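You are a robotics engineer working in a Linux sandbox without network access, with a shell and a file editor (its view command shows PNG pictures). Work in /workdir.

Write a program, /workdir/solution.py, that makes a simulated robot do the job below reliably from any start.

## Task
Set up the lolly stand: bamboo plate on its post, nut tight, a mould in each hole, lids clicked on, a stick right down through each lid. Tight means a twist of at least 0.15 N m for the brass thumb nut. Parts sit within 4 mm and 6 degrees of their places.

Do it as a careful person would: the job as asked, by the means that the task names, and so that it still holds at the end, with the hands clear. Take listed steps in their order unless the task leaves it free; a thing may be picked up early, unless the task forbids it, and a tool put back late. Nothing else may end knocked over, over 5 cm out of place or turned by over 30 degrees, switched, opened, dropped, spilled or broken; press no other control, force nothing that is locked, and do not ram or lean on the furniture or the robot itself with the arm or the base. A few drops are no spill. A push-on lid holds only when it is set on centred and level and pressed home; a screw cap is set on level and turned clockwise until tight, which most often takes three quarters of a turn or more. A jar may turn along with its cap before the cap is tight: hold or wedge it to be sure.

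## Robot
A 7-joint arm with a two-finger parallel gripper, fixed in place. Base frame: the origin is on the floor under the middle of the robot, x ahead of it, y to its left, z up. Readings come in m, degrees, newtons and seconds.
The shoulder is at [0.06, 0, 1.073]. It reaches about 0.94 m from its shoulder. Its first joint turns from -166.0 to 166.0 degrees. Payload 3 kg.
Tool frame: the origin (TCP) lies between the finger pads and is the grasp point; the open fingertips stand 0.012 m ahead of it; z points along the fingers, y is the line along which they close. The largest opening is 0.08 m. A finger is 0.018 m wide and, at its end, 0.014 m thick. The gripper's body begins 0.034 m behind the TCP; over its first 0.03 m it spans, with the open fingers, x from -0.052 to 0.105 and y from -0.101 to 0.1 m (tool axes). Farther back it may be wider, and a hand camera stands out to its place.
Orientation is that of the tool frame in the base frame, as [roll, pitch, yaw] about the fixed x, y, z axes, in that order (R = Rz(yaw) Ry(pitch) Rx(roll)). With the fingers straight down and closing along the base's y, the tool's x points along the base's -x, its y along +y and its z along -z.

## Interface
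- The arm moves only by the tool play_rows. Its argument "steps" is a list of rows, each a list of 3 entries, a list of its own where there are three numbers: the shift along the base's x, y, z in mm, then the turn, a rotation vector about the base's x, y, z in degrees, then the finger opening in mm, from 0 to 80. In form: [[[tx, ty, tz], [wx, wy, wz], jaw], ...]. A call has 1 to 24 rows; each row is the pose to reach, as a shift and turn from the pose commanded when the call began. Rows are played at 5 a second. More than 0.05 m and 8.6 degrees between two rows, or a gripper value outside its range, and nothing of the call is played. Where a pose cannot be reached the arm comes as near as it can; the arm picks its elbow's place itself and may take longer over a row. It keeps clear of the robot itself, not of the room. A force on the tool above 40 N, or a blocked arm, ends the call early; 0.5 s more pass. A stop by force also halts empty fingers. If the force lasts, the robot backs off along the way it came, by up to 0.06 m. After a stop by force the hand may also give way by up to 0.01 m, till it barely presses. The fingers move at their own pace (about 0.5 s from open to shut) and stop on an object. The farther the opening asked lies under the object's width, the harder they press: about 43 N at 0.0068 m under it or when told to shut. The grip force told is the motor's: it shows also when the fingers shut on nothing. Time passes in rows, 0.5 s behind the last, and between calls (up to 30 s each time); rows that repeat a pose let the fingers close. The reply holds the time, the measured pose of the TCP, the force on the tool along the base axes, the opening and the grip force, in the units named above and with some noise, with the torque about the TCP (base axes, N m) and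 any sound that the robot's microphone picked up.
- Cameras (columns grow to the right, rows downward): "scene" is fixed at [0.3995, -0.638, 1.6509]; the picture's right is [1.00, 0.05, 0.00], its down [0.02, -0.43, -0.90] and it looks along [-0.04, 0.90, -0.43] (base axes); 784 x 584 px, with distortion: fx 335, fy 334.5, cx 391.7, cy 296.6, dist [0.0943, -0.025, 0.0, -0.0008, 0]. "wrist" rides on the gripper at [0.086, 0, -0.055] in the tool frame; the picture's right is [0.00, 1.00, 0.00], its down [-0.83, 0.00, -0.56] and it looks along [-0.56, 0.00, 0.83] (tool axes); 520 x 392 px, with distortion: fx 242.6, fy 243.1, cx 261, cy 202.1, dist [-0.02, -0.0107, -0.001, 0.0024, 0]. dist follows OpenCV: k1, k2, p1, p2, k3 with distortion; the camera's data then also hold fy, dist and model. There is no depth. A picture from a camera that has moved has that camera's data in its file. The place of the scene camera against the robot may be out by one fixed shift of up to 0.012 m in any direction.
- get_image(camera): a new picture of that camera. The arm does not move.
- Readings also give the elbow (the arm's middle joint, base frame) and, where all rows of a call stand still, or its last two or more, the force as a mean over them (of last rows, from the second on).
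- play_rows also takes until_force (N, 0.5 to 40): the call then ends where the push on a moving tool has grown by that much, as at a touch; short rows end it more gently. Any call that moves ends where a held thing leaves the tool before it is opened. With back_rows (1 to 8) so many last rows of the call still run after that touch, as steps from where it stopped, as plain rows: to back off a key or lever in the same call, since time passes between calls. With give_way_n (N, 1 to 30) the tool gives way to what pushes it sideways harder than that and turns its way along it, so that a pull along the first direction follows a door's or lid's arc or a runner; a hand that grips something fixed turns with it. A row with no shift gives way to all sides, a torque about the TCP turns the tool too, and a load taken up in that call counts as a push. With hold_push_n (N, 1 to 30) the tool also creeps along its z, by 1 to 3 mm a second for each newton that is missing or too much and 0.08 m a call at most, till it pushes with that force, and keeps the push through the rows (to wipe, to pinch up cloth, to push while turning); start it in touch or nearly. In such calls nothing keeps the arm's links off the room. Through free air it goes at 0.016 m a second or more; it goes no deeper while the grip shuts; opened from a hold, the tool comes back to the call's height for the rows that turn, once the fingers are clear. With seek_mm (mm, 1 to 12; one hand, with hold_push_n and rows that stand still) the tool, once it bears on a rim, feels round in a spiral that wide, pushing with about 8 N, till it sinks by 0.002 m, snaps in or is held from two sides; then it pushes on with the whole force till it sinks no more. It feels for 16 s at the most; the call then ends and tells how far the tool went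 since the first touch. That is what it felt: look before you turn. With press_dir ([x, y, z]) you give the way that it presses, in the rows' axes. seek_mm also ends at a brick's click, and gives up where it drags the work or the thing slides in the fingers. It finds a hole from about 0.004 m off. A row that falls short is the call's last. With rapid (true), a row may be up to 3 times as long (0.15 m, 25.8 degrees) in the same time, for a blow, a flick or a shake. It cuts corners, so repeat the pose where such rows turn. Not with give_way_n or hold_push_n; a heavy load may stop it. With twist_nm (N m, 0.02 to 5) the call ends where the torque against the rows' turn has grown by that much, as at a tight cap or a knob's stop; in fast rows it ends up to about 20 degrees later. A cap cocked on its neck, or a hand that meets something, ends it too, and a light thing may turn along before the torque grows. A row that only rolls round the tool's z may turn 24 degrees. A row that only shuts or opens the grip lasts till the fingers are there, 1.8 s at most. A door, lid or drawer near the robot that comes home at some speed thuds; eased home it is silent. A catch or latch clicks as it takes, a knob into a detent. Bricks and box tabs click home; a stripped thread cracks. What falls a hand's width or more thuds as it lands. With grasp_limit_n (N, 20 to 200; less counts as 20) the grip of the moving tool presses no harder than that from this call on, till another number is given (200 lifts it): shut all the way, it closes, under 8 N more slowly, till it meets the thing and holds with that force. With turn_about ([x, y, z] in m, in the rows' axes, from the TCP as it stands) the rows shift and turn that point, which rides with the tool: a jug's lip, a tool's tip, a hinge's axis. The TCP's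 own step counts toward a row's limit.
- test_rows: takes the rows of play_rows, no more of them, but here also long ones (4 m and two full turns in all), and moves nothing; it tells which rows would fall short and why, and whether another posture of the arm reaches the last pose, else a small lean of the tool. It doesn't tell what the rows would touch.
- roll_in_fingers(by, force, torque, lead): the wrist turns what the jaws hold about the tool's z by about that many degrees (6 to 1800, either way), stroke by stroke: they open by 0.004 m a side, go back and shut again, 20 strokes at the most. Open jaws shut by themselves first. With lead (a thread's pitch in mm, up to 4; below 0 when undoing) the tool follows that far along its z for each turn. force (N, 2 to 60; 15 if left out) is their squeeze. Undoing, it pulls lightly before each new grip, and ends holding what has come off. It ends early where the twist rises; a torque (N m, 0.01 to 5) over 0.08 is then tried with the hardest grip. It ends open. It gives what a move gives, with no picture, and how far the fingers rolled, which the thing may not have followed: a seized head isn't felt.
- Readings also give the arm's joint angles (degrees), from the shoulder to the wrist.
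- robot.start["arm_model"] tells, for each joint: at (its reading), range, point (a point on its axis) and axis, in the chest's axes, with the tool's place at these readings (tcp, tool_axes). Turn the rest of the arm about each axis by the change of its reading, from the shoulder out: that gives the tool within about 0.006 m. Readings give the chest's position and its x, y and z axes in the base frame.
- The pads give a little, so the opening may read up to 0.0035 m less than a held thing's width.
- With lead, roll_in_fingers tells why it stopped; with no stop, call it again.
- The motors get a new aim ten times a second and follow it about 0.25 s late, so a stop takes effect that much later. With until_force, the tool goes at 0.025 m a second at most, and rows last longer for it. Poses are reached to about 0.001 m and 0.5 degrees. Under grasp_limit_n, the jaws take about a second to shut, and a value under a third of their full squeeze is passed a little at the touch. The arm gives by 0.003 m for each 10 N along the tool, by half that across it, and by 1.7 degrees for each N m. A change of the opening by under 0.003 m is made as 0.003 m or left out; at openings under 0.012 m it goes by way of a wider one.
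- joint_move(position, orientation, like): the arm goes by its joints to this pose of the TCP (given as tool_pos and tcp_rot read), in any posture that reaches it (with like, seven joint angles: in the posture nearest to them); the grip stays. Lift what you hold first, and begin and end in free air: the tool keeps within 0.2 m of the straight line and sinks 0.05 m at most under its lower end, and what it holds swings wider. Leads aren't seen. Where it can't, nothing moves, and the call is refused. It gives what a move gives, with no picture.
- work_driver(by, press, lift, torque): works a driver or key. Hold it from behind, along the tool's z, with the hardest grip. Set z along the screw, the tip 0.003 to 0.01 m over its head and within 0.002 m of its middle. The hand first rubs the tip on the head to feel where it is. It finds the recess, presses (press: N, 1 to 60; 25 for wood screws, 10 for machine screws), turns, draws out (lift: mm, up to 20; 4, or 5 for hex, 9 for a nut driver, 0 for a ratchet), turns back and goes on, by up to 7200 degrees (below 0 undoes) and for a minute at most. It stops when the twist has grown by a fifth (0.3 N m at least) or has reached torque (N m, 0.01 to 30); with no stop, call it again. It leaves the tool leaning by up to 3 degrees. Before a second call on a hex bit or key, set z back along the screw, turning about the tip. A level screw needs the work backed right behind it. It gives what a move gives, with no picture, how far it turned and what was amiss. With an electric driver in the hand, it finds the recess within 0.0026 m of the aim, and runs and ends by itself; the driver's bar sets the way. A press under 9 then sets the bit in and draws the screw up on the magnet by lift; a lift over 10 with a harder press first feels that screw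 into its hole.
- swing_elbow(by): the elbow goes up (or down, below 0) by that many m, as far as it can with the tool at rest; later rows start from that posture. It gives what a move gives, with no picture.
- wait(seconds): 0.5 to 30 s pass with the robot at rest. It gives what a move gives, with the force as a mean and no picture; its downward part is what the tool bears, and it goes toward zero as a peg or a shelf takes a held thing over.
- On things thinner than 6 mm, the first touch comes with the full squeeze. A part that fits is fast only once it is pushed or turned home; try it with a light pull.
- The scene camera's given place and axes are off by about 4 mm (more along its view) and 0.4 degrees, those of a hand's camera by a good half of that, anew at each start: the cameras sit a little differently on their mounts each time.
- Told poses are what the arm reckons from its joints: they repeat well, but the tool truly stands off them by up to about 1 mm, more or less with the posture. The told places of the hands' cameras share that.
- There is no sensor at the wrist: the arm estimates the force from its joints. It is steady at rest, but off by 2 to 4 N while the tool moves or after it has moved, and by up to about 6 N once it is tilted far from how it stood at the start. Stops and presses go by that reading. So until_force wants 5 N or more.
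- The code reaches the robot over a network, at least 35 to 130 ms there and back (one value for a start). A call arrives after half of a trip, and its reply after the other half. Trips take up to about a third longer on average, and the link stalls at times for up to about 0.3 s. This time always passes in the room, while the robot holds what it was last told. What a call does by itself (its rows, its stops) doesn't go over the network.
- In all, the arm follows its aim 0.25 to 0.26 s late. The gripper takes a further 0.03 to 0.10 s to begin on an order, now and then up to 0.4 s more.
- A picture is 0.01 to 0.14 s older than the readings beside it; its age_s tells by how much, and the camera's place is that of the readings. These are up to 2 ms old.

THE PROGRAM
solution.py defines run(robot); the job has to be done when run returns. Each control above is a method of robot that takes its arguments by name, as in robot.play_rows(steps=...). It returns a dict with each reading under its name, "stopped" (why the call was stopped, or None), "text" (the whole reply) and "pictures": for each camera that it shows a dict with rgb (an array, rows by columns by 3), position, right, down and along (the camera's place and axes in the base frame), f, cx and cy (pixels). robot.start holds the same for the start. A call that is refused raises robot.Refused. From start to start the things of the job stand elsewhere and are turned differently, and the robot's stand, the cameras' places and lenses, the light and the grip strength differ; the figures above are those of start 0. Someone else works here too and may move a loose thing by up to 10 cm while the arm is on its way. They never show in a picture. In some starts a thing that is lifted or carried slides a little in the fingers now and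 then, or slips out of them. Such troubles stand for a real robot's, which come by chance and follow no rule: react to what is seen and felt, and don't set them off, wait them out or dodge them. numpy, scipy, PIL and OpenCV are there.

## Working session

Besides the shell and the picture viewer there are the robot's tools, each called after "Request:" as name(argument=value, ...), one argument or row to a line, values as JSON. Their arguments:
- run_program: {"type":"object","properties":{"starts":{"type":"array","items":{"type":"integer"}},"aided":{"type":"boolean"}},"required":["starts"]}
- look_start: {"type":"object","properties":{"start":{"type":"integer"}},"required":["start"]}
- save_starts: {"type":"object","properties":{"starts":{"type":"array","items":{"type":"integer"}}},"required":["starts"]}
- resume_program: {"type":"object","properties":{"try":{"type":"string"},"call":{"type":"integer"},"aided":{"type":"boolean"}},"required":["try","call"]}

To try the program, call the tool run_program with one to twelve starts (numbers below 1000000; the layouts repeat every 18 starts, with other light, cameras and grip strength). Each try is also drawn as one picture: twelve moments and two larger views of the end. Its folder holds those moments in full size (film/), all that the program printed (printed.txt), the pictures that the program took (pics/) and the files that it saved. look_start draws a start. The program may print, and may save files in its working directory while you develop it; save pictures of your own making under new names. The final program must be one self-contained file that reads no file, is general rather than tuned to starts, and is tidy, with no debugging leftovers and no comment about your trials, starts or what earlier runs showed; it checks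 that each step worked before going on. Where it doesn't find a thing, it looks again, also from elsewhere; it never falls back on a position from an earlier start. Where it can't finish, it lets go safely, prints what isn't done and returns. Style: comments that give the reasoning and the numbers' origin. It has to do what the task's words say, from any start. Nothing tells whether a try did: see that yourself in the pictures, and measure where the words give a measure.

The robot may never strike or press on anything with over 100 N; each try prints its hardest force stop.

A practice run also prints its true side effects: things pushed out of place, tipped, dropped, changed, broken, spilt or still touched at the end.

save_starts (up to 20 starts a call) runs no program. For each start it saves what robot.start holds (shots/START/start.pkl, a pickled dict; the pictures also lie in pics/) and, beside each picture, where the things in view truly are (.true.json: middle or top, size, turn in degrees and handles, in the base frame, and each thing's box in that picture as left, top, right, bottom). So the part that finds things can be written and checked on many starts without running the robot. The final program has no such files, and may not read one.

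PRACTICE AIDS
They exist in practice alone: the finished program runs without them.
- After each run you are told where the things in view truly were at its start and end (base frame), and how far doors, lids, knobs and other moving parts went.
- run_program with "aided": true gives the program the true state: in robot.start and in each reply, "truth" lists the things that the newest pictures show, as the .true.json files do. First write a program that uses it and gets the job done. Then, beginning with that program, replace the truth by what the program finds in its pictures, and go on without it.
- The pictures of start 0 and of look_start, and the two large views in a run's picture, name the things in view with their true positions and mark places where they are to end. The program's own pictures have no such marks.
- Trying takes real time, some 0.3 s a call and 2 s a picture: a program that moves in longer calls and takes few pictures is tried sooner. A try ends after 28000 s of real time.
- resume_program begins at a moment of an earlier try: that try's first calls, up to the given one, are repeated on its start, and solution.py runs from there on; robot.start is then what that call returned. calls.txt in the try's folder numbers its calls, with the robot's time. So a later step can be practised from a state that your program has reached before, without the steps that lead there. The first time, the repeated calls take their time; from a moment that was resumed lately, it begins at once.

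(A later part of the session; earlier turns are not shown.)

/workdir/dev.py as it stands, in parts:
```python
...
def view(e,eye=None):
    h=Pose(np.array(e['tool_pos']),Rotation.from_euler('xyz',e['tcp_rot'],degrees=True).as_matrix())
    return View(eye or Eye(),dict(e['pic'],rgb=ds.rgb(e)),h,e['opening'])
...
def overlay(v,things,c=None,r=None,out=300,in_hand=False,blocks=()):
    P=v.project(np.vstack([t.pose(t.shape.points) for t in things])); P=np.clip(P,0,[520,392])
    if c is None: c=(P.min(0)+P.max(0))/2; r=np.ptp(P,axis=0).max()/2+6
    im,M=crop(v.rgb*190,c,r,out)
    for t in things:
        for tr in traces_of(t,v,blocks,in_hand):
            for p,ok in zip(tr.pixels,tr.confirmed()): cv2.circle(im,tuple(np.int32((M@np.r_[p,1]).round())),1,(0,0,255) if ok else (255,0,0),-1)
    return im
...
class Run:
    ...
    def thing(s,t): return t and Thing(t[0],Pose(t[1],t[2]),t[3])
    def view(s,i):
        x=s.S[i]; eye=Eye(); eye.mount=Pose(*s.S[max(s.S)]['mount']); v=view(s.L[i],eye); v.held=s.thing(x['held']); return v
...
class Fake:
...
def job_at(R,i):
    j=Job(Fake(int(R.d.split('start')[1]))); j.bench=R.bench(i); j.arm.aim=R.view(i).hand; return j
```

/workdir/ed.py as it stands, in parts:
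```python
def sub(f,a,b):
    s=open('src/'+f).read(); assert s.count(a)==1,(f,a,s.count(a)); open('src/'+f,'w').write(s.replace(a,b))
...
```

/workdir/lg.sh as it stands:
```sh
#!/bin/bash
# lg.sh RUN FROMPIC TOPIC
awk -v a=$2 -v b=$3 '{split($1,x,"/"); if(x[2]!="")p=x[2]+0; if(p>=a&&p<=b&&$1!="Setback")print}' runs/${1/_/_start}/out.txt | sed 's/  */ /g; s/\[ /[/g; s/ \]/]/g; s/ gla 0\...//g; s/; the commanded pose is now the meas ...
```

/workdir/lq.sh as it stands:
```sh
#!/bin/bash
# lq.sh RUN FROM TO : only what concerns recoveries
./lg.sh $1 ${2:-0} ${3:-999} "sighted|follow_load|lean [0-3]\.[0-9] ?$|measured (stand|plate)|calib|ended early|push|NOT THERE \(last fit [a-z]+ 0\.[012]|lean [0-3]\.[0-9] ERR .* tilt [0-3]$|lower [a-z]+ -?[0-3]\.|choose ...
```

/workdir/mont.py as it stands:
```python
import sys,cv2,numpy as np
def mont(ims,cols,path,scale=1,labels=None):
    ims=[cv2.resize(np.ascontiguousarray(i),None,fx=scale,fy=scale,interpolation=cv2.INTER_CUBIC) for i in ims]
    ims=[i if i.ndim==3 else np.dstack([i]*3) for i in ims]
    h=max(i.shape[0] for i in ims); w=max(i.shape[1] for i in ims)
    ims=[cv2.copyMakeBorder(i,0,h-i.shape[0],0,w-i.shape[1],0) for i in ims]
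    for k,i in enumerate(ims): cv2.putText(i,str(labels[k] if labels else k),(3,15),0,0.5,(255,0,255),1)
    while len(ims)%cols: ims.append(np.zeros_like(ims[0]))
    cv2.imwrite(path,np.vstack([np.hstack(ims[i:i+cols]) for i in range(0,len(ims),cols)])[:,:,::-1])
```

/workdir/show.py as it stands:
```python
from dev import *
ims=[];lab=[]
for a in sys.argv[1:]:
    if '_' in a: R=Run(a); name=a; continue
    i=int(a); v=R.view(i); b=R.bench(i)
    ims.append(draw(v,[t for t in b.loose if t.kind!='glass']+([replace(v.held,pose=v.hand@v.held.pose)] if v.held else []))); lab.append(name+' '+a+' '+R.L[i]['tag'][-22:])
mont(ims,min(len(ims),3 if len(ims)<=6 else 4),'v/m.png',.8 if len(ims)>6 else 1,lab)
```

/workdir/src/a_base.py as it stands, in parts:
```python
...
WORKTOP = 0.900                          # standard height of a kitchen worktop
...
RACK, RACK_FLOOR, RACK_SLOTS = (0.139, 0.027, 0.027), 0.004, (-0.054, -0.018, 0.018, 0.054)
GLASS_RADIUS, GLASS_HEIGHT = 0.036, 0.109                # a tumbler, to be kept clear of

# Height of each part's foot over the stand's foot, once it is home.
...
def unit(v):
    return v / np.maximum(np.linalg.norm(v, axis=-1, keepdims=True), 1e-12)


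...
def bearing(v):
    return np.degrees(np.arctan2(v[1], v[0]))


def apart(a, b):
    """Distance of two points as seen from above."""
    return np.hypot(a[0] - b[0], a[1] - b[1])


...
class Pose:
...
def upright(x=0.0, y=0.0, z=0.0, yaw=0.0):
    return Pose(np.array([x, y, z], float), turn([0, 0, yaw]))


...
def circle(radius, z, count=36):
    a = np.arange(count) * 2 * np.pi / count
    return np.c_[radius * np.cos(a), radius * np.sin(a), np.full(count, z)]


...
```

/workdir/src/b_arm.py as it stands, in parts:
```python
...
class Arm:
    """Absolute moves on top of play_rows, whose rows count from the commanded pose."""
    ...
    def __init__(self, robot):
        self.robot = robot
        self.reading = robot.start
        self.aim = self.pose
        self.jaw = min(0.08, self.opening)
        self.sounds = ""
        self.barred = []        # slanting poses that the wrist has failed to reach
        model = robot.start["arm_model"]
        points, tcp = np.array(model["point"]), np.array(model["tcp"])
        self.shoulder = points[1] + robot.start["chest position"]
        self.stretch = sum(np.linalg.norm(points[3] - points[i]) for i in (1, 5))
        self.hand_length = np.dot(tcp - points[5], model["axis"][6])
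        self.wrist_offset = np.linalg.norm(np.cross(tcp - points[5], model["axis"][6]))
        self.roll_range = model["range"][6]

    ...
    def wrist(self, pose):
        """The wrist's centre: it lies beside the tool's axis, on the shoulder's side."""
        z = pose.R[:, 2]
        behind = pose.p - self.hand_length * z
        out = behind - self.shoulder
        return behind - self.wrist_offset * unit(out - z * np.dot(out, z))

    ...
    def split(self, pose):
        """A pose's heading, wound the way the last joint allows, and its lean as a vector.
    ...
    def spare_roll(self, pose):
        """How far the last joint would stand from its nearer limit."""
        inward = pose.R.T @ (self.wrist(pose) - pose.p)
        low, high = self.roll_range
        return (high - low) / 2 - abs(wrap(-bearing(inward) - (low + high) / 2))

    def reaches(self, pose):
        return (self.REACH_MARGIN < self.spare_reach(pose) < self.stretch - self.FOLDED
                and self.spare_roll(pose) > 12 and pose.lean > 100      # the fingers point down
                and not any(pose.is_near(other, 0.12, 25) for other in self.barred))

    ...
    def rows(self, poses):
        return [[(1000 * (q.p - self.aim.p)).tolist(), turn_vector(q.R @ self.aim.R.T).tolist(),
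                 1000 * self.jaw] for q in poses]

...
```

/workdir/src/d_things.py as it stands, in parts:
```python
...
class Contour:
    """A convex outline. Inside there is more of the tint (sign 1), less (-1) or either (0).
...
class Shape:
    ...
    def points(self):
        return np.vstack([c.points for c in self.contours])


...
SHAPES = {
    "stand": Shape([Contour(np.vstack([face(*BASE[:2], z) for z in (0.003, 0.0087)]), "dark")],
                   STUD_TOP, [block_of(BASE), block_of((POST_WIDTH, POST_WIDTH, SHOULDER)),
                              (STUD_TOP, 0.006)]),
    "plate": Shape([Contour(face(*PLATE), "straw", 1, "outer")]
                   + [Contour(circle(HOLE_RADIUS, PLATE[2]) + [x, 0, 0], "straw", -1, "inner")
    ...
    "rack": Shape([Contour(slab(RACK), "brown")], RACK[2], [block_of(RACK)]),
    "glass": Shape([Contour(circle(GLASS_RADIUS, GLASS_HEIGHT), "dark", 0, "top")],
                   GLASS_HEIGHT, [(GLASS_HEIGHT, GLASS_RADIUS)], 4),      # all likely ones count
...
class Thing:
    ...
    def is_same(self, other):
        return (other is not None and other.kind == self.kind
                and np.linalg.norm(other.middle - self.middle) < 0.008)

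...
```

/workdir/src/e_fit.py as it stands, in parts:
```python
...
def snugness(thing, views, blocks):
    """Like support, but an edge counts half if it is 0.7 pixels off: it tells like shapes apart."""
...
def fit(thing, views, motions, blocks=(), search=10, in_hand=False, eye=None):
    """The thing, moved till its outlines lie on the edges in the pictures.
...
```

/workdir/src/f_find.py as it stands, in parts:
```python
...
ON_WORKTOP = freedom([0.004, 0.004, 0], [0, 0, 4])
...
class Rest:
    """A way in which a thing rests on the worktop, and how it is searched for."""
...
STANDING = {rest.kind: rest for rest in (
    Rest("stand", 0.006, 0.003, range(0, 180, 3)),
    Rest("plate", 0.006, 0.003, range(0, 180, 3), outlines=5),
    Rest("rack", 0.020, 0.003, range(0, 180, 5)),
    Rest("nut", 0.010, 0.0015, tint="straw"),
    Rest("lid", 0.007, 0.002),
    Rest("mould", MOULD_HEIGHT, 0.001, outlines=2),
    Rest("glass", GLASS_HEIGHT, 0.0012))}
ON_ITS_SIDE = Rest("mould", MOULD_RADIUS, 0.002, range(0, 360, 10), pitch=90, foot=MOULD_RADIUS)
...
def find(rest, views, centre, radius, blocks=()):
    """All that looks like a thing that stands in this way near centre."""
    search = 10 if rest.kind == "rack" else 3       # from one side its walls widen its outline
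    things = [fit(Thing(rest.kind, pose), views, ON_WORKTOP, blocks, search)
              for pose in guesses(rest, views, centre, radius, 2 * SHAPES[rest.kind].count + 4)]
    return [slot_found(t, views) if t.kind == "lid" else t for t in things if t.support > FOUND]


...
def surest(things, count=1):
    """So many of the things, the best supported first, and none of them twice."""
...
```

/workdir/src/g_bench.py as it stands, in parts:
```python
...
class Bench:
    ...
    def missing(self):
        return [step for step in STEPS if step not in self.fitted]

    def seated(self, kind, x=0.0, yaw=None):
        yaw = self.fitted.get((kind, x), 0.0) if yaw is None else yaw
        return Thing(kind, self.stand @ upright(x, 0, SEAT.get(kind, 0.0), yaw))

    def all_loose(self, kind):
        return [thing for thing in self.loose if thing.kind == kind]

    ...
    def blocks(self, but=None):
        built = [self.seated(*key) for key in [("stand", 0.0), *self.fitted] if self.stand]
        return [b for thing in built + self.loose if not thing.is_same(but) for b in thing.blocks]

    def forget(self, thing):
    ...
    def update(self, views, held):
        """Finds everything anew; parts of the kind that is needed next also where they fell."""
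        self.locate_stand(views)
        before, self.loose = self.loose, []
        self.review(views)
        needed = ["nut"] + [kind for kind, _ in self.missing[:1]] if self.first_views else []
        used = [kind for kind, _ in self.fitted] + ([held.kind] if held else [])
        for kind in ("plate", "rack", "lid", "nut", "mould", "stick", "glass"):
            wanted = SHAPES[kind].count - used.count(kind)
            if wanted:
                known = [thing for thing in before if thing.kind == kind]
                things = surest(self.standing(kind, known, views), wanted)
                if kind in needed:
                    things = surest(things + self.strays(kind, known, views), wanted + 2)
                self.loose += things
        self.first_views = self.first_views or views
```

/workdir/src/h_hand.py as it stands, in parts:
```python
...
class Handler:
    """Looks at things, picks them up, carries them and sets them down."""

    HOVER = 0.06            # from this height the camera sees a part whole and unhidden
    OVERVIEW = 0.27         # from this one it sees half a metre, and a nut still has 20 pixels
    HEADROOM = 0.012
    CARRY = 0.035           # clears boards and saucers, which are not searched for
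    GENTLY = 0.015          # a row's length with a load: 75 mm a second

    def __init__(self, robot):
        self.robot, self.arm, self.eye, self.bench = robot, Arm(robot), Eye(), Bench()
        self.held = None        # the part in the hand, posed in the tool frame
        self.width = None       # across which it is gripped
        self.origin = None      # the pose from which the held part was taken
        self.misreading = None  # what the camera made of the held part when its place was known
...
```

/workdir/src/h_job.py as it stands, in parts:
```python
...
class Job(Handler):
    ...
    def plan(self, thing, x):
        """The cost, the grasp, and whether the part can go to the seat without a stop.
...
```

Request:
run_program(
  starts=[1,4,7,9,14,16],
  aided=true,
)

```text
start 1: the program ran to its end; ended at 1302 s after 688 calls; force stops 0; side effects: none; picture: runs/030_start1/film.png
truly, at the start (base frame, m): lolly stand middle [0.324, 0.559, 0.933], turned -45.0 degrees; bamboo plate middle [0.26, 0.429, 0.904], turned -41.0 degrees; lolly mould middle [0.145, 0.576, 0.939], turned -83.0 degrees; lolly stick middle [0.571, 0.355, 0.967], turned 45.0 degrees; lolly mould middle [0.107, 0.682, 0.939], turned -29.0 degrees; lolly stick middle [0.548, 0.379, 0.967], turned 45.0 degrees; lolly mould middle [0.362, 0.707, 0.939], turned -44.0 degrees; lolly stick middle [0.52, 0.406, 0.967], turned 45.0 degrees; lolly mould middle [0.194, 0.68, 0.939], turned -119.0 degrees; lolly stick middle [0.495, 0.432, 0.967], turned 45.0 degrees; brass thumb nut middle [0.036, 0.627, 0.907], turned 36.0 degrees; slotted lid middle [0.374, 0.307, 0.911], turned -49.0 degrees; slotted lid middle [0.407, 0.21, 0.911], turned -51.0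 degrees; slotted lid middle [0.423, 0.36, 0.911], turned -63.0 degrees; slotted lid middle [0.484, 0.288, 0.911], turned -66.0 degrees; dried date middle [0.501, 0.563, 0.915], turned -50.0 degrees
truly, at the end (base frame, m): lolly stand middle [0.324, 0.559, 0.933], turned -45.0 degrees; bamboo plate middle [0.324, 0.559, 0.95], turned -45.0 degrees; lolly mould middle [0.353, 0.528, 0.949], turned -148.0 degrees; lolly stick middle [0.259, 0.625, 0.977], turned 47.0 degrees; lolly mould middle [0.258, 0.624, 0.949], turned -93.0 degrees; lolly stick middle [0.294, 0.589, 0.976], turned -135.0 degrees; lolly mould middle [0.293, 0.589, 0.949], turned -88.0 degrees; lolly stick middle [0.353, 0.528, 0.976], turned -144.0 degrees; lolly mould middle [0.389, 0.494, 0.949], turned -124.0 degrees; lolly stick middle [0.389, 0.495, 0.976], turned 45.0 degrees; brass thumb nut middle [0.324, 0.559, 0.961], turned 9.0 degrees; slotted lid middle [0.353, 0.528, 0.991], turned 37.0 degrees; slotted lid middle [0.258, 0.624, 0.991], turned -133.0 degrees; slotted lid middle [0.389, 0.494, 0.991], turned -135.0 degrees; slotted lid middle [0.293, 0.589, 0.991], turned -135.0 degrees; dried date middle [0.501, 0.563, 0.915], turned -50.0 degrees
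 0.84 gla 0.64 gla 0.55 gla 0.54
The lolly stand is set up.

start 4: the program ran to its end; ended at 1250 s after 715 calls; force stops 0; side effects: none; picture: runs/030_start4/film.png
truly, at the start (base frame, m): lolly stand middle [0.307, 0.529, 0.933], turned -56.0 degrees; bamboo plate middle [0.258, 0.422, 0.904], turned -48.0 degrees; lolly mould middle [0.077, 0.622, 0.939], turned 75.0 degrees; lolly stick middle [0.571, 0.355, 0.967], turned 45.0 degrees; lolly mould middle [0.107, 0.701, 0.939], turned -62.0 degrees; lolly stick middle [0.548, 0.379, 0.967], turned 45.0 degrees; lolly mould middle [0.4, 0.779, 0.939], turned 128.0 degrees; lolly stick middle [0.52, 0.406, 0.967], turned 45.0 degrees; lolly mould middle [0.183, 0.723, 0.939], turned -112.0 degrees; lolly stick middle [0.495, 0.432, 0.967], turned 45.0 degrees; brass thumb nut middle [0.13, 0.545, 0.907], turned -39.0 degrees; slotted lid middle [0.384, 0.312, 0.911], turned -35.0 degrees; slotted lid middle [0.44, 0.235, 0.911], turned -22.0 degrees; slotted lid middle [0.429, 0.382, 0.911], turned -31.0 degrees; slotted lid middle [0.506, 0.301, 0.911], turned -44.0 degrees
truly, at the end (base frame, m): lolly stand middle [0.307, 0.529, 0.933], turned -56.0 degrees; bamboo plate middle [0.308, 0.529, 0.95], turned -56.0 degrees; lolly mould middle [0.33, 0.494, 0.949], turned 20.0 degrees; lolly stick middle [0.257, 0.608, 0.977], turned 35.0 degrees; lolly mould middle [0.283, 0.564, 0.949], turned -118.0 degrees; lolly stick middle [0.284, 0.565, 0.976], turned 34.0 degrees; lolly mould middle [0.256, 0.607, 0.949], turned 143.0 degrees; lolly stick middle [0.331, 0.494, 0.976], turned 35.0 degrees; lolly mould middle [0.359, 0.453, 0.949], turned -107.0 degrees; lolly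 stick middle [0.359, 0.453, 0.976], turned 38.0 degrees; brass thumb nut middle [0.307, 0.529, 0.961], turned -54.0 degrees; slotted lid middle [0.359, 0.453, 0.991], turned 36.0 degrees; slotted lid middle [0.283, 0.564, 0.991], turned 34.0 degrees; slotted lid middle [0.256, 0.607, 0.991], turned 35.0 degrees; slotted lid middle [0.33, 0.494, 0.991], turned 35.0 degrees; dried date middle [0.501, 0.563, 0.915], turned -50.0 degrees
 0.97 gla 0.80 gla 0.76 gla 0.55
The lolly stand is set up.

start 7: the program ran to its end; ended at 778 s after 437 calls; force stops 0; side effects: none; picture: runs/030_start7/film.png
truly, at the start (base frame, m): lolly stand middle [0.361, 0.551, 0.933], turned -47.0 degrees; bamboo plate middle [0.254, 0.425, 0.904], turned -41.0 degrees; lolly mould middle [0.119, 0.601, 0.939], turned -35.0 degrees; lolly stick middle [0.571, 0.356, 0.967], turned 45.0 degrees; lolly mould middle [0.084, 0.666, 0.939], turned 152.0 degrees; lolly stick middle [0.548, 0.379, 0.967], turned 45.0 degrees; lolly mould middle [0.261, 0.706, 0.939], turned 119.0 degrees; lolly stick middle [0.52, 0.406, 0.967], turned 45.0 degrees; lolly mould middle [0.153, 0.696, 0.939], turned -126.0 degrees; lolly stick middle [0.494, 0.432, 0.967], turned 45.0 degrees; brass thumb nut middle [0.187, 0.609, 0.907], turned 162.0 degrees; slotted lid middle [0.374, 0.299, 0.911], turned -41.0 degrees; slotted lid middle [0.438, 0.256, 0.911], turned -63.0 degrees; slotted lid middle [0.389, 0.402, 0.911], turned -45.0 degrees; slotted lid middle [0.462, 0.353, 0.911], turned -67.0 degrees
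truly, at the end (base frame, m): lolly stand middle [0.36, 0.55, 0.933], turned -46.0 degrees; bamboo plate middle [0.36, 0.55, 0.95], turned -46.0 degrees; lolly mould middle [0.388, 0.519, 0.949], turned -112.0 degrees; lolly stick middle [0.571, 0.356, 0.967], turned 45.0 degrees; lolly mould middle [0.295, 0.617, 0.949], turned 96.0 degrees; lolly stick middle [0.548, 0.379, 0.967], turned 45.0 degrees; lolly mould middle [0.423, 0.482, 0.949], turned 93.0 degrees; lolly stick middle [0.174, 0.443, 0.901], turned -30.0 degrees; lolly mould middle [0.33, 0.58, 0.949], turned 177.0 degrees; lolly stick middle [0.423, 0.483, 0.976], turned 44.0 degrees; brass thumb nut middle [0.36, 0.55, 0.961], turned 141.0 degrees; slotted lid middle [0.33, 0.58, 0.991], turned 44.0 degrees; slotted lid middle [0.295, 0.617, 0.991], turned -136.0 degrees; slotted lid middle [0.423, 0.482, 0.991], turned -136.0 degrees; slotted lid middle [0.388, 0.519, 0.991], turned -136.0 degrees; dried date middle [0.501, 0.563, 0.915], turned -50.0 degrees
the arm fell short of its aim
Not done: stick, stick, stick

start 9: the program ran to its end; ended at 1554 s after 800 calls; force stops 0; side effects: date dish was pushed out of place; picture: runs/030_start9/film.png
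truly, at the start (base frame, m): lolly stand middle [0.338, 0.485, 0.933], turned -45.0 degrees; bamboo plate middle [0.271, 0.398, 0.904], turned -52.0 degrees; lolly mould middle [0.216, 0.623, 0.939], turned -26.0 degrees; lolly stick middle [0.606, 0.32, 0.967], turned 45.0 degrees; lolly mould middle [0.138, 0.678, 0.939], turned 118.0 degrees; lolly stick middle [0.583, 0.343, 0.967], turned 45.0 degrees; lolly mould middle [0.388, 0.71, 0.939], turned -16.0 degrees; lolly stick middle [0.555, 0.371, 0.967], turned 45.0 degrees; lolly mould middle [0.187, 0.729, 0.939], turned -23.0 degrees; lolly stick middle [0.53, 0.397, 0.967], turned 45.0 degrees; brass thumb nut middle [0.121, 0.522, 0.907], turned 108.0 degrees; slotted lid middle [0.406, 0.283, 0.911], turned -54.0 degrees; slotted lid middle [0.42, 0.206, 0.911], turned -62.0 degrees; slotted lid middle [0.472, 0.325, 0.911], turned -34.0 degrees; slotted lid middle [0.533, 0.231, 0.911], turned -34.0 degrees
truly, at the end (base frame, m): lolly stand middle [0.337, 0.483, 0.933], turned -45.0 degrees; bamboo plate middle [0.337, 0.483, 0.95], turned -45.0 degrees; lolly mould middle [0.402, 0.417, 0.949], turned -31.0 degrees; lolly stick middle [0.307, 0.513, 0.976], turned 46.0 degrees; lolly mould middle [0.365, 0.453, 0.949], turned 54.0 degrees; lolly stick middle [0.486, 0.573, 0.901], turned 74.0 degrees; lolly mould middle [0.306, 0.513, 0.949], turned -11.0 degrees; lolly stick middle [0.366, 0.452, 0.976], turned 45.0 degrees; lolly mould middle [0.271, 0.548, 0.949], turned 30.0 degrees; lolly stick middle [0.402, 0.417, 0.976], turned 45.0 degrees; brass thumb nut middle [0.337, 0.483, 0.961], turned 75.0 degrees; slotted lid middle [0.402, 0.417, 0.991], turned -135.0 degrees; slotted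 lid middle [0.306, 0.513, 0.991], turned -134.0 degrees; slotted lid middle [0.365, 0.453, 0.991], turned 45.0 degrees; slotted lid middle [0.271, 0.548, 0.991], turned 45.0 degrees; teaspoon middle [0.64, 0.4, 0.907], turned -37.0 degrees
ving up: the same step has failed too often
Not done: stick

start 14: the program ran to its end; ended at 1177 s after 624 calls; force stops 0; side effects: none; picture: runs/030_start14/film.png
truly, at the start (base frame, m): lolly stand middle [0.329, 0.42, 0.933], turned -46.0 degrees; bamboo plate middle [0.209, 0.361, 0.904], turned -42.0 degrees; lolly mould middle [0.339, 0.567, 0.939], turned 59.0 degrees; lolly stick middle [0.571, 0.285, 0.967], turned 45.0 degrees; lolly mould middle [0.126, 0.662, 0.939], turned -10.0 degrees; lolly stick middle [0.548, 0.308, 0.967], turned 45.0 degrees; lolly mould middle [0.261, 0.595, 0.939], turned 51.0 degrees; lolly stick middle [0.52, 0.336, 0.967], turned 45.0 degrees; lolly mould middle [0.082, 0.62, 0.939], turned 130.0 degrees; lolly stick middle [0.494, 0.361, 0.967], turned 45.0 degrees; brass thumb nut middle [0.037, 0.546, 0.907], turned 124.0 degrees; slotted lid middle [0.349, 0.208, 0.911], turned -28.0 degrees; slotted lid middle [0.448, 0.178, 0.911], turned -42.0 degrees; slotted lid middle [0.439, 0.292, 0.911], turned -66.0 degrees; slotted lid middle [0.522, 0.252, 0.911], turned -51.0 degrees
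truly, at the end (base frame, m): lolly stand middle [0.329, 0.42, 0.933], turned -46.0 degrees; bamboo plate middle [0.329, 0.42, 0.95], turned -46.0 degrees; lolly mould middle [0.394, 0.353, 0.949], turned 35.0 degrees; lolly stick middle [0.264, 0.487, 0.976], turned 45.0 degrees; lolly mould middle [0.299, 0.45, 0.949], turned -65.0 degrees; lolly stick middle [0.299, 0.45, 0.976], turned 44.0 degrees; lolly mould middle [0.358, 0.391, 0.949], turned 0.0 degrees; lolly stick middle [0.357, 0.391, 0.976], turned 48.0 degrees; lolly mould middle [0.264, 0.487, 0.949], turned 80.0 degrees; brass thumb nut middle [0.329, 0.42, 0.961], turned 106.0 degrees; slotted lid middle [0.394, 0.353, 0.991], turned 48.0 degrees; slotted lid middle [0.358, 0.391, 0.991], turned -132.0 degrees; slotted lid middle [0.264, 0.487, 0.991], turned -136.0 degrees; slotted lid middle [0.299, 0.45, 0.991], turned -136.0 degrees; dried date middle [0.501, 0.492, 0.915], turned -50.0 degrees; drinking glass middle [0.449, 0.605, 0.955], turned -45.0 degrees
 0.87 gla 0.62 gla 0.58 gla 0.56
The lolly stand is set up.

start 16: the program ran to its end; ended at 1382 s after 685 calls; force stops 0; side effects: date dish was pushed out of place; picture: runs/030_start16/film.png
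truly, at the start (base frame, m): lolly stand middle [0.33, 0.564, 0.933], turned 129.0 degrees; bamboo plate middle [0.234, 0.442, 0.904], turned -51.0 degrees; lolly mould middle [0.124, 0.592, 0.939], turned 163.0 degrees; lolly stick middle [0.571, 0.356, 0.967], turned 45.0 degrees; lolly mould middle [0.014, 0.762, 0.939], turned -166.0 degrees; lolly stick middle [0.548, 0.379, 0.967], turned 45.0 degrees; lolly mould middle [0.264, 0.727, 0.939], turned 147.0 degrees; lolly stick middle [0.52, 0.406, 0.967], turned 45.0 degrees; lolly mould middle [0.151, 0.668, 0.939], turned 76.0 degrees; lolly stick middle [0.494, 0.432, 0.967], turned 45.0 degrees; brass thumb nut middle [0.03, 0.611, 0.907], turned 60.0 degrees; slotted lid middle [0.371, 0.324, 0.911], turned -60.0 degrees; slotted lid middle [0.501, 0.243, 0.911], turned -46.0 degrees; slotted lid middle [0.397, 0.393, 0.911], turned -42.0 degrees; slotted lid middle [0.505, 0.332, 0.911], turned -48.0 degrees; drinking glass middle [0.449, 0.675, 0.955], turned -45.0 degrees
truly, at the end (base frame, m): lolly stand middle [0.329, 0.562, 0.933], turned 129.0 degrees; bamboo plate middle [0.329, 0.562, 0.95], turned -51.0 degrees; lolly mould middle [0.355, 0.529, 0.949], turned 102.0 degrees; lolly stick middle [0.303, 0.595, 0.976], turned 39.0 degrees; lolly mould middle [0.271, 0.634, 0.949], turned 133.0 degrees; lolly stick middle [0.355, 0.529, 0.976], turned 38.0 degrees; lolly mould middle [0.387, 0.489, 0.949], turned 145.0 degrees; lolly stick middle [0.27, 0.634, 0.976], turned 39.0 degrees; lolly mould middle [0.302, 0.594, 0.949], turned 16.0 degrees; lolly stick middle [0.386, 0.489, 0.977], turned 39.0 degrees; brass thumb nut middle [0.329, 0.562, 0.961], turned 31.0 degrees; slotted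 lid middle [0.387, 0.489, 0.991], turned -142.0 degrees; slotted lid middle [0.302, 0.594, 0.991], turned -141.0 degrees; slotted lid middle [0.271, 0.634, 0.991], turned 39.0 degrees; slotted lid middle [0.355, 0.529, 0.991], turned 38.0 degrees; drinking glass middle [0.449, 0.675, 0.955], turned -45.0 degrees
 0.96 gla 0.78 gla 0.61 gla 0.60
The lolly stand is set up.
```

```bash
cd /workdir && for s in 7 9 16; do echo "== $s"; ./lq.sh 030_$s | awk '/DROP stick/{f=1} f' | grep -v "^Setback\|measured\|survey" | cut -c1-90 | uniq | head -44; done; for s in 1 4 14; do grep -c "DROP" runs/030_start$s/out.txt; done
```

```text
== 7
 ! DROP stick row 8 of 24
127 choose stick F90 [473 454 901] head 72 lean [0 -35 0] at 117 MOVE
129 close_on dz -2.2 open 9.0
129 put_down PUT lean 90 hand [0. -35. 0.]
129 choose stick F90 [173 443 901] head 240 lean [0 50 0] at 118 direct
 ! the arm fell short of its aim 0.92
 ! the same step has failed too often 0.92
Giving up: the same step has failed too often
 ! the arm fell short of its aim 0.92
Giving up: the arm fell short of its aim
Not done: stick, stick, stick
== 9
 ! DROP stick row 10 of 14
131 choose stick F90 [322 498 1004] head 135 lean [0 0 0] at 85 MOVE
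133 close_on dz -5.7 open 8.6
133 put_down PUT lean 90 hand [0. 0. 0.]
133 choose stick F90 [421 205 901] head 140 lean [0 40 0] at 118 direct
135 close_on dz -2.0 open 8.6
139 lower stick -6.7 [-0.5, 0.4, 2.1]
139 press PRESS
141 OK ('stick', -0.042)
 ! DROP stick row 40 of 45
166 choose stick F90 [430 573 901] head 140 lean [0 -35 0] at 104 DRAG [60 0 0]
 ! the stick had to be drawn clear first 0.81
178 choose stick F90 [430 573 901] head -40 lean [0 40 0] at 105 DRAG [60 0 0]
 ! the stick had to be drawn clear first 0.95
190 choose stick F90 [485 574 901] head -16 lean [0 35 0] at 102 direct
 ! the fingers missed the stick 0.96
209 OK ('stick', 0.042)
209 choose stick F90 [486 574 901] head -16 lean [0 35 0] at 102 direct
 ! the fingers missed the stick 0.95
219 choose stick F90 [486 574 901] head -16 lean [0 35 0] at 102 direct
 ! the fingers missed the stick 0.96
239 choose stick F90 [486 574 901] head -16 lean [0 35 0] at 102 direct
 ! the fingers missed the stick 0.95
 ! the same step has failed too often 0.19
Giving up: the same step has failed too often
Not done: stick
== 16
 ! DROP stick row 5 of 12
149 choose stick F90 [423 543 901] head -40 lean [0 25 0] at 102 DRAG [51 29 0]
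 ! the stick had to be drawn clear first 0.96
161 choose stick F90 [475 573 901] head 160 lean [0 0 0] at 105 DRAG [60 0 0]
 ! the stick had to be drawn clear first 0.59
173 choose stick F90 [527 571 901] head -58 lean [0 35 0] at 87 direct
 ! the hand met something on its way to the stick 0.54
192 OK ('stick', -0.042)
 ! DROP stick row 40 of 45
207 OK ('stick', 0.042)
207 choose stick F90 [527 571 901] head -58 lean [0 45 0] at 103 direct
209 close_on dz -1.8 open 8.6
 ! DROP stick row 36 of 75
220 lower stick -6.9 [0.8, -1.8, -0.9]
220 press PRESS
222 OK ('stick', 0.093)
The lolly stand is set up.
3
3
3
```

```bash
cd /workdir && tail -17 runs/030_start7/rows.txt | sed -E 's/  */ /g; s/, /,/g; s/>move>_pl//' | cut -d' ' -f1,3,5,7,8,12 | cut -c1-200; python show.py 030_9 166 192 211
```

```text
421 fetch>pick>close_on 2 [0.4564,0.4014,0.9149] [-179.7,35.0,-107.6] [41.9,12.4,7.7,133.4,81.6,11.3,-101.4]
422 fetch>pick>close_on>set_jaw>_pl 200} 745.9 [0.4563,0.4014,0.9149] 0.009
423 fetch>pick>draw_out 4 [0.4565,0.4016,0.9193] [-179.7,35.0,-108.1] [42.1,11.7,7.7,133.7,80.5,11.1,-99.8]
424 fetch>put_down>travel 22 [0.4076,0.3922,1.0657] [-179.7,34.9,-110.0] [40.8,-13.6,8.8,144.9,41.9,19.8,-56.1]
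425 fetch>put_down>travel 22 [0.3081,0.373,0.9638] [-179.8,35.0,-115.4] [67.9,-8.7,1.0,153.7,90.6,-2.5,-87.0]
426 fetch>put_down>travel 19 [0.1459,0.3957,0.9453] [179.9,35.0,-120.2] [16.8,-15.1,76.1,146.9,146.3,-9.3,-111.6]
427 fetch>put_down>lower>feel>_pl 6.0} 765.1 [0.1459,0.3958,0.9145] 0.009
428 fetch>put_down>release>set_jaw>_pl 200} 766.5 [0.1459,0.3958,0.9146] 0.0198
429 fetch>put_down>release 4 [0.1456,0.3956,0.9443] [-179.9,35.1,-120.1] [17.0,-15.6,77.5,148.1,140.5,-8.9,-104.2]
430 fetch>pick>approach>two_looks>travel 22 [0.1341,0.3923,1.0349] [-179.9,25.2,-98.4] [118.9,-13.3,-33.6,134.0,164.0,-32.7,-165.5]
431 survey>rise 5 [0.1342,0.3922,1.0369] [-180.0,25.3,-98.5] [118.8,-13.5,-33.5,133.9,163.9,-33.0,-165.5]
432 survey>rise 4 [0.1342,0.3923,1.0391] [179.9,25.7,-98.5] [118.6,-14.0,-33.1,134.0,163.6,-32.9,-165.1]
433 survey>rise 4 [0.1342,0.3921,1.042] [-179.8,26.3,-98.4] [117.9,-14.6,-31.8,134.4,162.4,-32.8,-163.7]
434 survey>rise 4 [0.1341,0.3922,1.0442] [-179.7,26.4,-98.4] [117.9,-14.8,-31.8,134.2,162.4,-33.1,-163.7]
435 survey>rise 4 [0.1338,0.3923,1.0468] [-179.9,26.8,-98.4] [114.3,-14.7,-28.8,134.1,164.2,-32.8,-165.7]
436 withdraw>rise 4 [0.134,0.3916,1.0494] [179.9,27.3,-98.5] [114.1,-15.3,-28.6,134.3,163.9,-32.7,-165.4]
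437 withdraw>rise 4 [0.1341,0.3921,1.0517] [-179.5,27.5,-98.3] [113.6,-15.5,-27.7,134.2,163.1,-33.0,-164.6]
```

View /workdir/v/m.png

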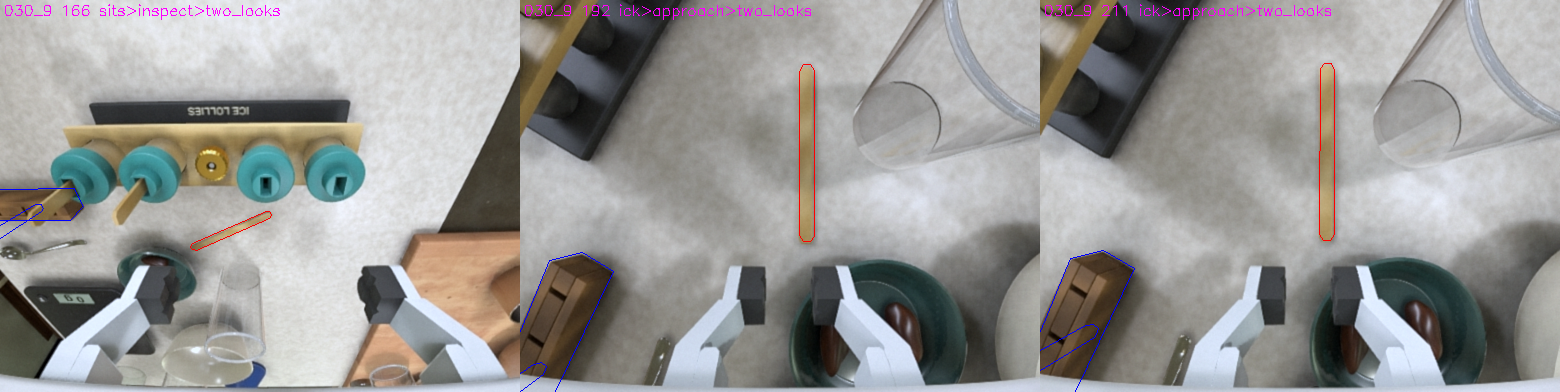

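```bash
cd /workdir && cat > t36.py <<'E'
from dev import *
import re
def bend(arm,pose):
    out=arm.wrist(pose)-arm.shoulder; d=np.linalg.norm(out); a,b=arm.links
    fore=np.arcsin(out[2]/d)-np.arccos(np.clip((b*b+d*d-a*a)/(2*b*d),-1,1))
    return np.degrees(fore)-bearing([np.dot(pose.R[:,2],unit(out*[1,1,0])),pose.R[2,2]])
for pat in ('020','019','029','030','017'):
  A=[]
  for d in sorted(glob.glob('runs/%s_start*'%pat)):
    F=Fake(int(d.split('start')[1])); arm=Arm(F); P=np.array(F.start['arm_model']['point']); arm.links=[np.linalg.norm(P[3]-P[i]) for i in (1,5)]
    for l in open(d+'/rows.txt'):
        if ' play ' not in l: continue
        v=[eval(x) for x in re.findall(r'\[[-\d., ]+\]',l.split('}')[1])]
        pose=Pose(np.array(v[0]),Rotation.from_euler('xyz',v[1],degrees=True).as_matrix()); j=v[3]
        if pose.lean>100: A.append((bend(arm,pose),j[4],j[5],j[2]))
  A=np.array(A)
  print(pat,' | '.join('%d:%d n=%d j5max %.0f j6min %.0f'%(lo,lo+10,m.sum(),abs(A[m,1]).max(),A[m,2].min()) for lo in range(-10,50,10) for m in [(A[:,0]>=lo)&(A[:,0]<lo+10)] if m.any()))
print(F.start['arm_model']['range'])
R=Run('030_9'); print([(t['name'],t['centre'],t['size'],t['foot_top_z']) for e in R.L[:14] for t in e['truth'] if 'dish' in t['name'] or 'date' in t['name']][:2])
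E
python t36.py
```

```text
020 -10:0 n=1 j5max 116 j6min 30 | 20:30 n=7 j5max 47 j6min 12 | 30:40 n=20 j5max 50 j6min 20 | 40:50 n=97 j5max 69 j6min 29
019 10:20 n=4 j5max 73 j6min 14 | 20:30 n=8 j5max 51 j6min 17 | 30:40 n=26 j5max 68 j6min 21 | 40:50 n=52 j5max 64 j6min 28
029 -10:0 n=6 j5max 98 j6min -20 | 0:10 n=4 j5max 93 j6min -6 | 10:20 n=7 j5max 107 j6min 3 | 20:30 n=21 j5max 101 j6min 9 | 30:40 n=31 j5max 85 j6min 20 | 40:50 n=76 j5max 93 j6min 29
030 -10:0 n=16 j5max 144 j6min -9 | 0:10 n=16 j5max 146 j6min -9 | 10:20 n=20 j5max 78 j6min 4 | 20:30 n=36 j5max 51 j6min 10 | 30:40 n=40 j5max 164 j6min -33 | 40:50 n=99 j5max 68 j6min 29
017 -10:0 n=8 j5max 98 j6min -21 | 0:10 n=12 j5max 62 j6min -9 | 10:20 n=18 j5max 53 j6min 2 | 20:30 n=46 j5max 76 j6min 9 | 30:40 n=70 j5max 84 j6min 18 | 40:50 n=117 j5max 74 j6min 28
[[-164.0, 164.0], [-99.0, 99.0], [-164.0, 164.0], [6.0, 174.0], [-164.0, 164.0], [-33.0, 179.0], [-209.0, 119.0]]
[('dried date', [0.536, 0.528, 0.915], [0.04, 0.02, 0.017], [0.903, 0.927]), ('dried date', [0.536, 0.528, 0.915], [0.04, 0.02, 0.017], [0.903, 0.927])]
```

```bash
cd /workdir && cat > t37.py <<'E'
from dev import *
cv2.setNumThreads(1)
ims=[]
for d in ('030_9','030_4','030_14'):
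    R=Run(d); S=[i for i,e in enumerate(R.L) if e['tag'].endswith('survey')][:8]; V=[R.view(i) for i in S]
    c=[t['centre'] for e in R.L[:14] for t in e['truth'] if 'date' in t['name']][0]; res=[]
    for r in np.arange(0.044,0.058,0.001):
        for h in np.arange(0.016,0.036,0.002):
            SHAPES['dish']=Shape([Contour(circle(r,h),'dark',1,'outer')],h,[(h,r)])
            t=fit(Thing('dish',upright(*c[:2],WORKTOP)),V,ON_WORKTOP,search=2); res.append((snugness(t,V,()),r,h,t))
    res.sort(key=lambda x:-x[0]); print(d,[(round(a,2),round(r,3),round(h,3),round(t.support,2)) for a,r,h,t in res[:3]],res[0][3].pose.p*1000,c)
    a,r,h,t=res[0]; SHAPES['dish']=Shape([Contour(circle(r,h),'dark',1,'outer')],h,[(h,r)])
    ims+=[overlay(V[k],[t],out=200) for k in (4,7)]
cv2.imwrite('v/m.png',np.hstack(ims)[...,::-1])
E
OMP_NUM_THREADS=1 python t37.py
```

```text
030_9 [(np.float64(0.21), np.float64(0.056), np.float64(0.034), np.float64(0.55)), (np.float64(0.21), np.float64(0.058), np.float64(0.034), np.float64(0.52)), (np.float64(0.2), np.float64(0.057), np.float64(0.034), np.float64(0.51))] [541.01 534.8  900.  ] [0.536, 0.528, 0.915]
030_4 [(np.float64(0.24), np.float64(0.058), np.float64(0.034), np.float64(0.49)), (np.float64(0.21), np.float64(0.057), np.float64(0.034), np.float64(0.51)), (np.float64(0.2), np.float64(0.058), np.float64(0.032), np.float64(0.51))] [506.04 568.31 900.  ] [0.501, 0.563, 0.915]
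030_14 [(np.float64(0.25), np.float64(0.055), np.float64(0.034), np.float64(0.62)), (np.float64(0.25), np.float64(0.057), np.float64(0.016), np.float64(0.41)), (np.float64(0.24), np.float64(0.055), np.float64(0.016), np.float64(0.45))] [506.79 497.46 900.  ] [0.501, 0.492, 0.915]
```

View /workdir/v/m.png

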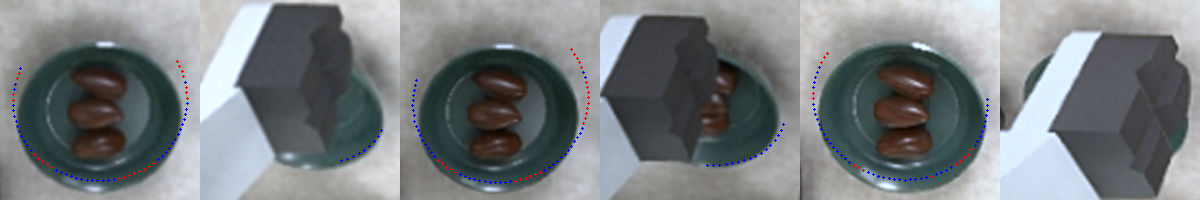

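```bash
cd /workdir && sed -i "s/np.arange(0.016,0.036,0.002)/np.arange(0.030,0.052,0.002)/; s/'outer'/'solid'/g; s/search=2/search=5/; s/\[(round(a,2),round(r,3),round(h,3),round(t.support,2)) for/['%.2f %.3f %.3f %.2f'%(a,r,h,t.support) for/" t37.py && OMP_NUM_THREADS=1 python t37.py
```

```text
030_9 ['0.24 0.052 0.040 0.54', '0.24 0.055 0.044 0.52', '0.24 0.053 0.040 0.54'] [542.66 532.74 900.  ] [0.536, 0.528, 0.915]
030_4 ['0.24 0.056 0.040 0.47', '0.24 0.056 0.044 0.45', '0.23 0.056 0.042 0.46'] [506.15 565.99 900.  ] [0.501, 0.563, 0.915]
030_14 ['0.30 0.052 0.040 0.62', '0.28 0.052 0.042 0.62', '0.27 0.053 0.040 0.64'] [505.84 496.02 900.  ] [0.501, 0.492, 0.915]
```

```bash
cd /workdir && sed -i "s/np.arange(0.030,0.052,0.002)/np.arange(0.024,0.056,0.003)/; s/np.arange(0.044,0.058,0.001)/np.arange(0.040,0.056,0.0015)/; s/'dark'/'teal'/g" t37.py && OMP_NUM_THREADS=1 python t37.py
```

```text
030_9 ['0.57 0.055 0.024 0.97', '0.53 0.055 0.027 0.97', '0.43 0.054 0.027 0.96'] [551.55 546.22 900.  ] [0.536, 0.528, 0.915]
030_4 ['0.57 0.055 0.024 0.91', '0.51 0.055 0.027 0.90', '0.44 0.054 0.024 0.85'] [516.41 580.18 900.  ] [0.501, 0.563, 0.915]
030_14 ['0.55 0.055 0.027 0.95', '0.53 0.055 0.024 0.95', '0.41 0.054 0.027 0.94'] [515.13 508.01 900.  ] [0.501, 0.492, 0.915]
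```

View /workdir/v/m.png

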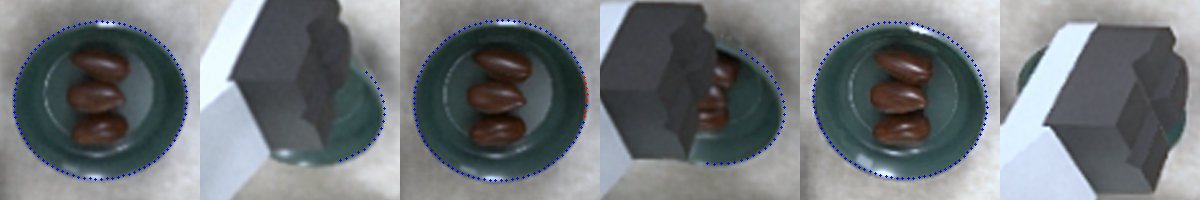

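```bash
cd /workdir && python - <<'E'
from ed import *
sub('a_base.py','''GLASS_RADIUS, GLASS_HEIGHT = 0.036, 0.109                # a tumbler, to be kept clear of
''','''GLASS_RADIUS, GLASS_HEIGHT = 0.036, 0.109                # a tumbler and a saucer,
DISH_RADIUS, DISH_HEIGHT = 0.055, 0.025                  # both to be kept clear of
''')
sub('d_things.py','''    "glass": Shape(''','''    "dish": Shape([Contour(circle(DISH_RADIUS, DISH_HEIGHT), "teal")],
                  DISH_HEIGHT, [(DISH_HEIGHT, DISH_RADIUS)]),
    "glass": Shape(''')
sub('f_find.py','''    Rest("glass", GLASS_HEIGHT''','''    Rest("dish", DISH_HEIGHT, 0.003),
    Rest("glass", GLASS_HEIGHT''')
sub('g_bench.py','"stick", "glass"):','"stick", "dish", "glass"):')
sub('g_bench.py','''        built = [self.seated(*key) for key in [("stand", 0.0), *self.fitted] if self.stand]
        return [b for thing in built + self.loose if not thing.is_same(but) for b in thing.blocks]
''','''        """The room taken by everything but this thing and a dish that it has fallen into."""
        things = [self.seated(*key) for key in [("stand", 0.0), *self.fitted] if self.stand]
        things += [t for t in self.loose
                   if not (but and t.kind == "dish" and apart(t.middle, but.middle) < DISH_RADIUS)]
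        return [block for thing in things if not thing.is_same(but) for block in thing.blocks]
''')
sub('h_hand.py','# clears boards and saucers, which','# clears boards and scales, which')
sub('b_arm.py','''        self.stretch = sum(np.linalg.norm(points[3] - points[i]) for i in (1, 5))
''','''        self.links = [np.linalg.norm(points[3] - points[i]) for i in (1, 5)]
        self.stretch = sum(self.links)
''')
sub('b_arm.py','''    def reaches(self, pose):
''','''    def bend(self, pose):
        """How far the hand would bend down from the forearm. Under 12 degrees the wrist flips."""
        (upper, fore), out, z = self.links, self.wrist(pose) - self.shoulder, pose.R[:, 2]
        span = np.linalg.norm(out)
        dip = np.arccos((fore ** 2 + span ** 2 - upper ** 2) / (2 * fore * span))
        return (np.degrees(np.arcsin(out[2] / span) - dip)
                - bearing([np.dot(z, unit(out * [1, 1, 0])), z[2]]))

    def reaches(self, pose):
''')
sub('b_arm.py','''                and self.spare_roll(pose) > 12 and pose.lean > 100      # the fingers point down
''','''                and pose.lean > 100 and self.spare_roll(pose) > 12 and self.bend(pose) > 15
''')
E
cat > t38.py <<'E'
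# every recovery choice of earlier runs, planned anew with the dish known
from dev import *
import re
cv2.setNumThreads(1)
for d in sys.argv[1:]:
    R=Run(d); o=[]; dish=None; done=set()
    for l in open(R.d+'/out.txt'):
        m=re.match(r'\d+/(\d+) choose (\w+) F(\d+) \[(.*?)\].*(direct|MOVE|DRAG)',l)
        if not m or int(m.group(1))+1 not in R.S: continue
        p=np.array(m.group(4).split(),float)/1000; key=tuple((p*100).round())
        if key in done: continue
        done.add(key)
        J=job_at(R,int(m.group(1))+1); b=J.bench; k=m.group(2)
        if dish is None: dish=surest(find(STANDING['dish'],b.first_views,b.centre,b.RADIUS)); o.append('dish %.2f'%dish[0].support if dish else 'NODISH')
        b.loose+=dish
        t=min(b.all_loose(k),key=lambda t:np.linalg.norm(t.middle-p)); x=b.missing[0][1]
        P=min((J.plan(u,x) for u in [t]+[t.reversed]*(k=='stick')),key=lambda p:p[0])
        c='NONE' if P[1] is None else 'direct' if P[2] else 'MOVE' if P[1].drag is None else 'DRAG'
        o.append('.' if c==m.group(5) else ' %s@%s F%s %s>%s '%(k,m.group(1),m.group(3),m.group(5),c))
    print(d,''.join(o),flush=True)
E
export OMP_NUM_THREADS=1; (timeout 560 python t38.py runs/017_start* runs/020_start{23,27,30} > o0.txt 2>&1 & timeout 560 python t38.py runs/029_start* runs/030_start* > o1.txt 2>&1; wait); cat o0.txt o1.txt | cut -c1-250
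```

```text
Traceback (most recent call last):
  File "/workdir/t38.py", line 17, in <module>
    P=min((J.plan(u,x) for u in [t]+[t.reversed]*(k=='stick')),key=lambda p:p[0])
  File "/workdir/t38.py", line 17, in <genexpr>
    P=min((J.plan(u,x) for u in [t]+[t.reversed]*(k=='stick')),key=lambda p:p[0])
           ~~~~~~^^^^^
  File "/workdir/src/h_job.py", line 89, in plan
    seats = self.targets(kind, x)
  File "/workdir/src/h_job.py", line 72, in targets
    slot = self.bench.fitted["lid", x]
           ~~~~~~~~~~~~~~~~~^^^^^^^^^^
KeyError: ('lid', 0.042)
runs/029_start11 
runs/029_start14 dish 0.94.... lid@234 F24 MOVE>DRAG  lid@236 F150 MOVE>DRAG .... stick@367 F132 direct>MOVE 
runs/029_start2 
runs/029_start4 dish 0.91.. stick@192 F96 direct>MOVE  stick@204 F96 direct>MOVE 
runs/029_start7 dish 0.94.. stick@178 F80 direct>MOVE  stick@190 F94 direct>MOVE 
runs/029_start8 dish 0.78 stick@148 F109 direct>MOVE 
runs/030_start1 dish 0.95.......
runs/030_start14 dish 0.95....
runs/030_start16 dish 0.87 stick@149 F90 DRAG>NONE ..
runs/030_start4 dish 0.91 stick@125 F90 direct>MOVE ...
runs/030_start7 dish 0.95 stick@127 F90 MOVE>DRAG 
runs/030_start9 dish 0.97.. stick@166 F90 DRAG>NONE  stick@190 F90 direct>NONE  stick@209 F90 direct>NONE 
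```

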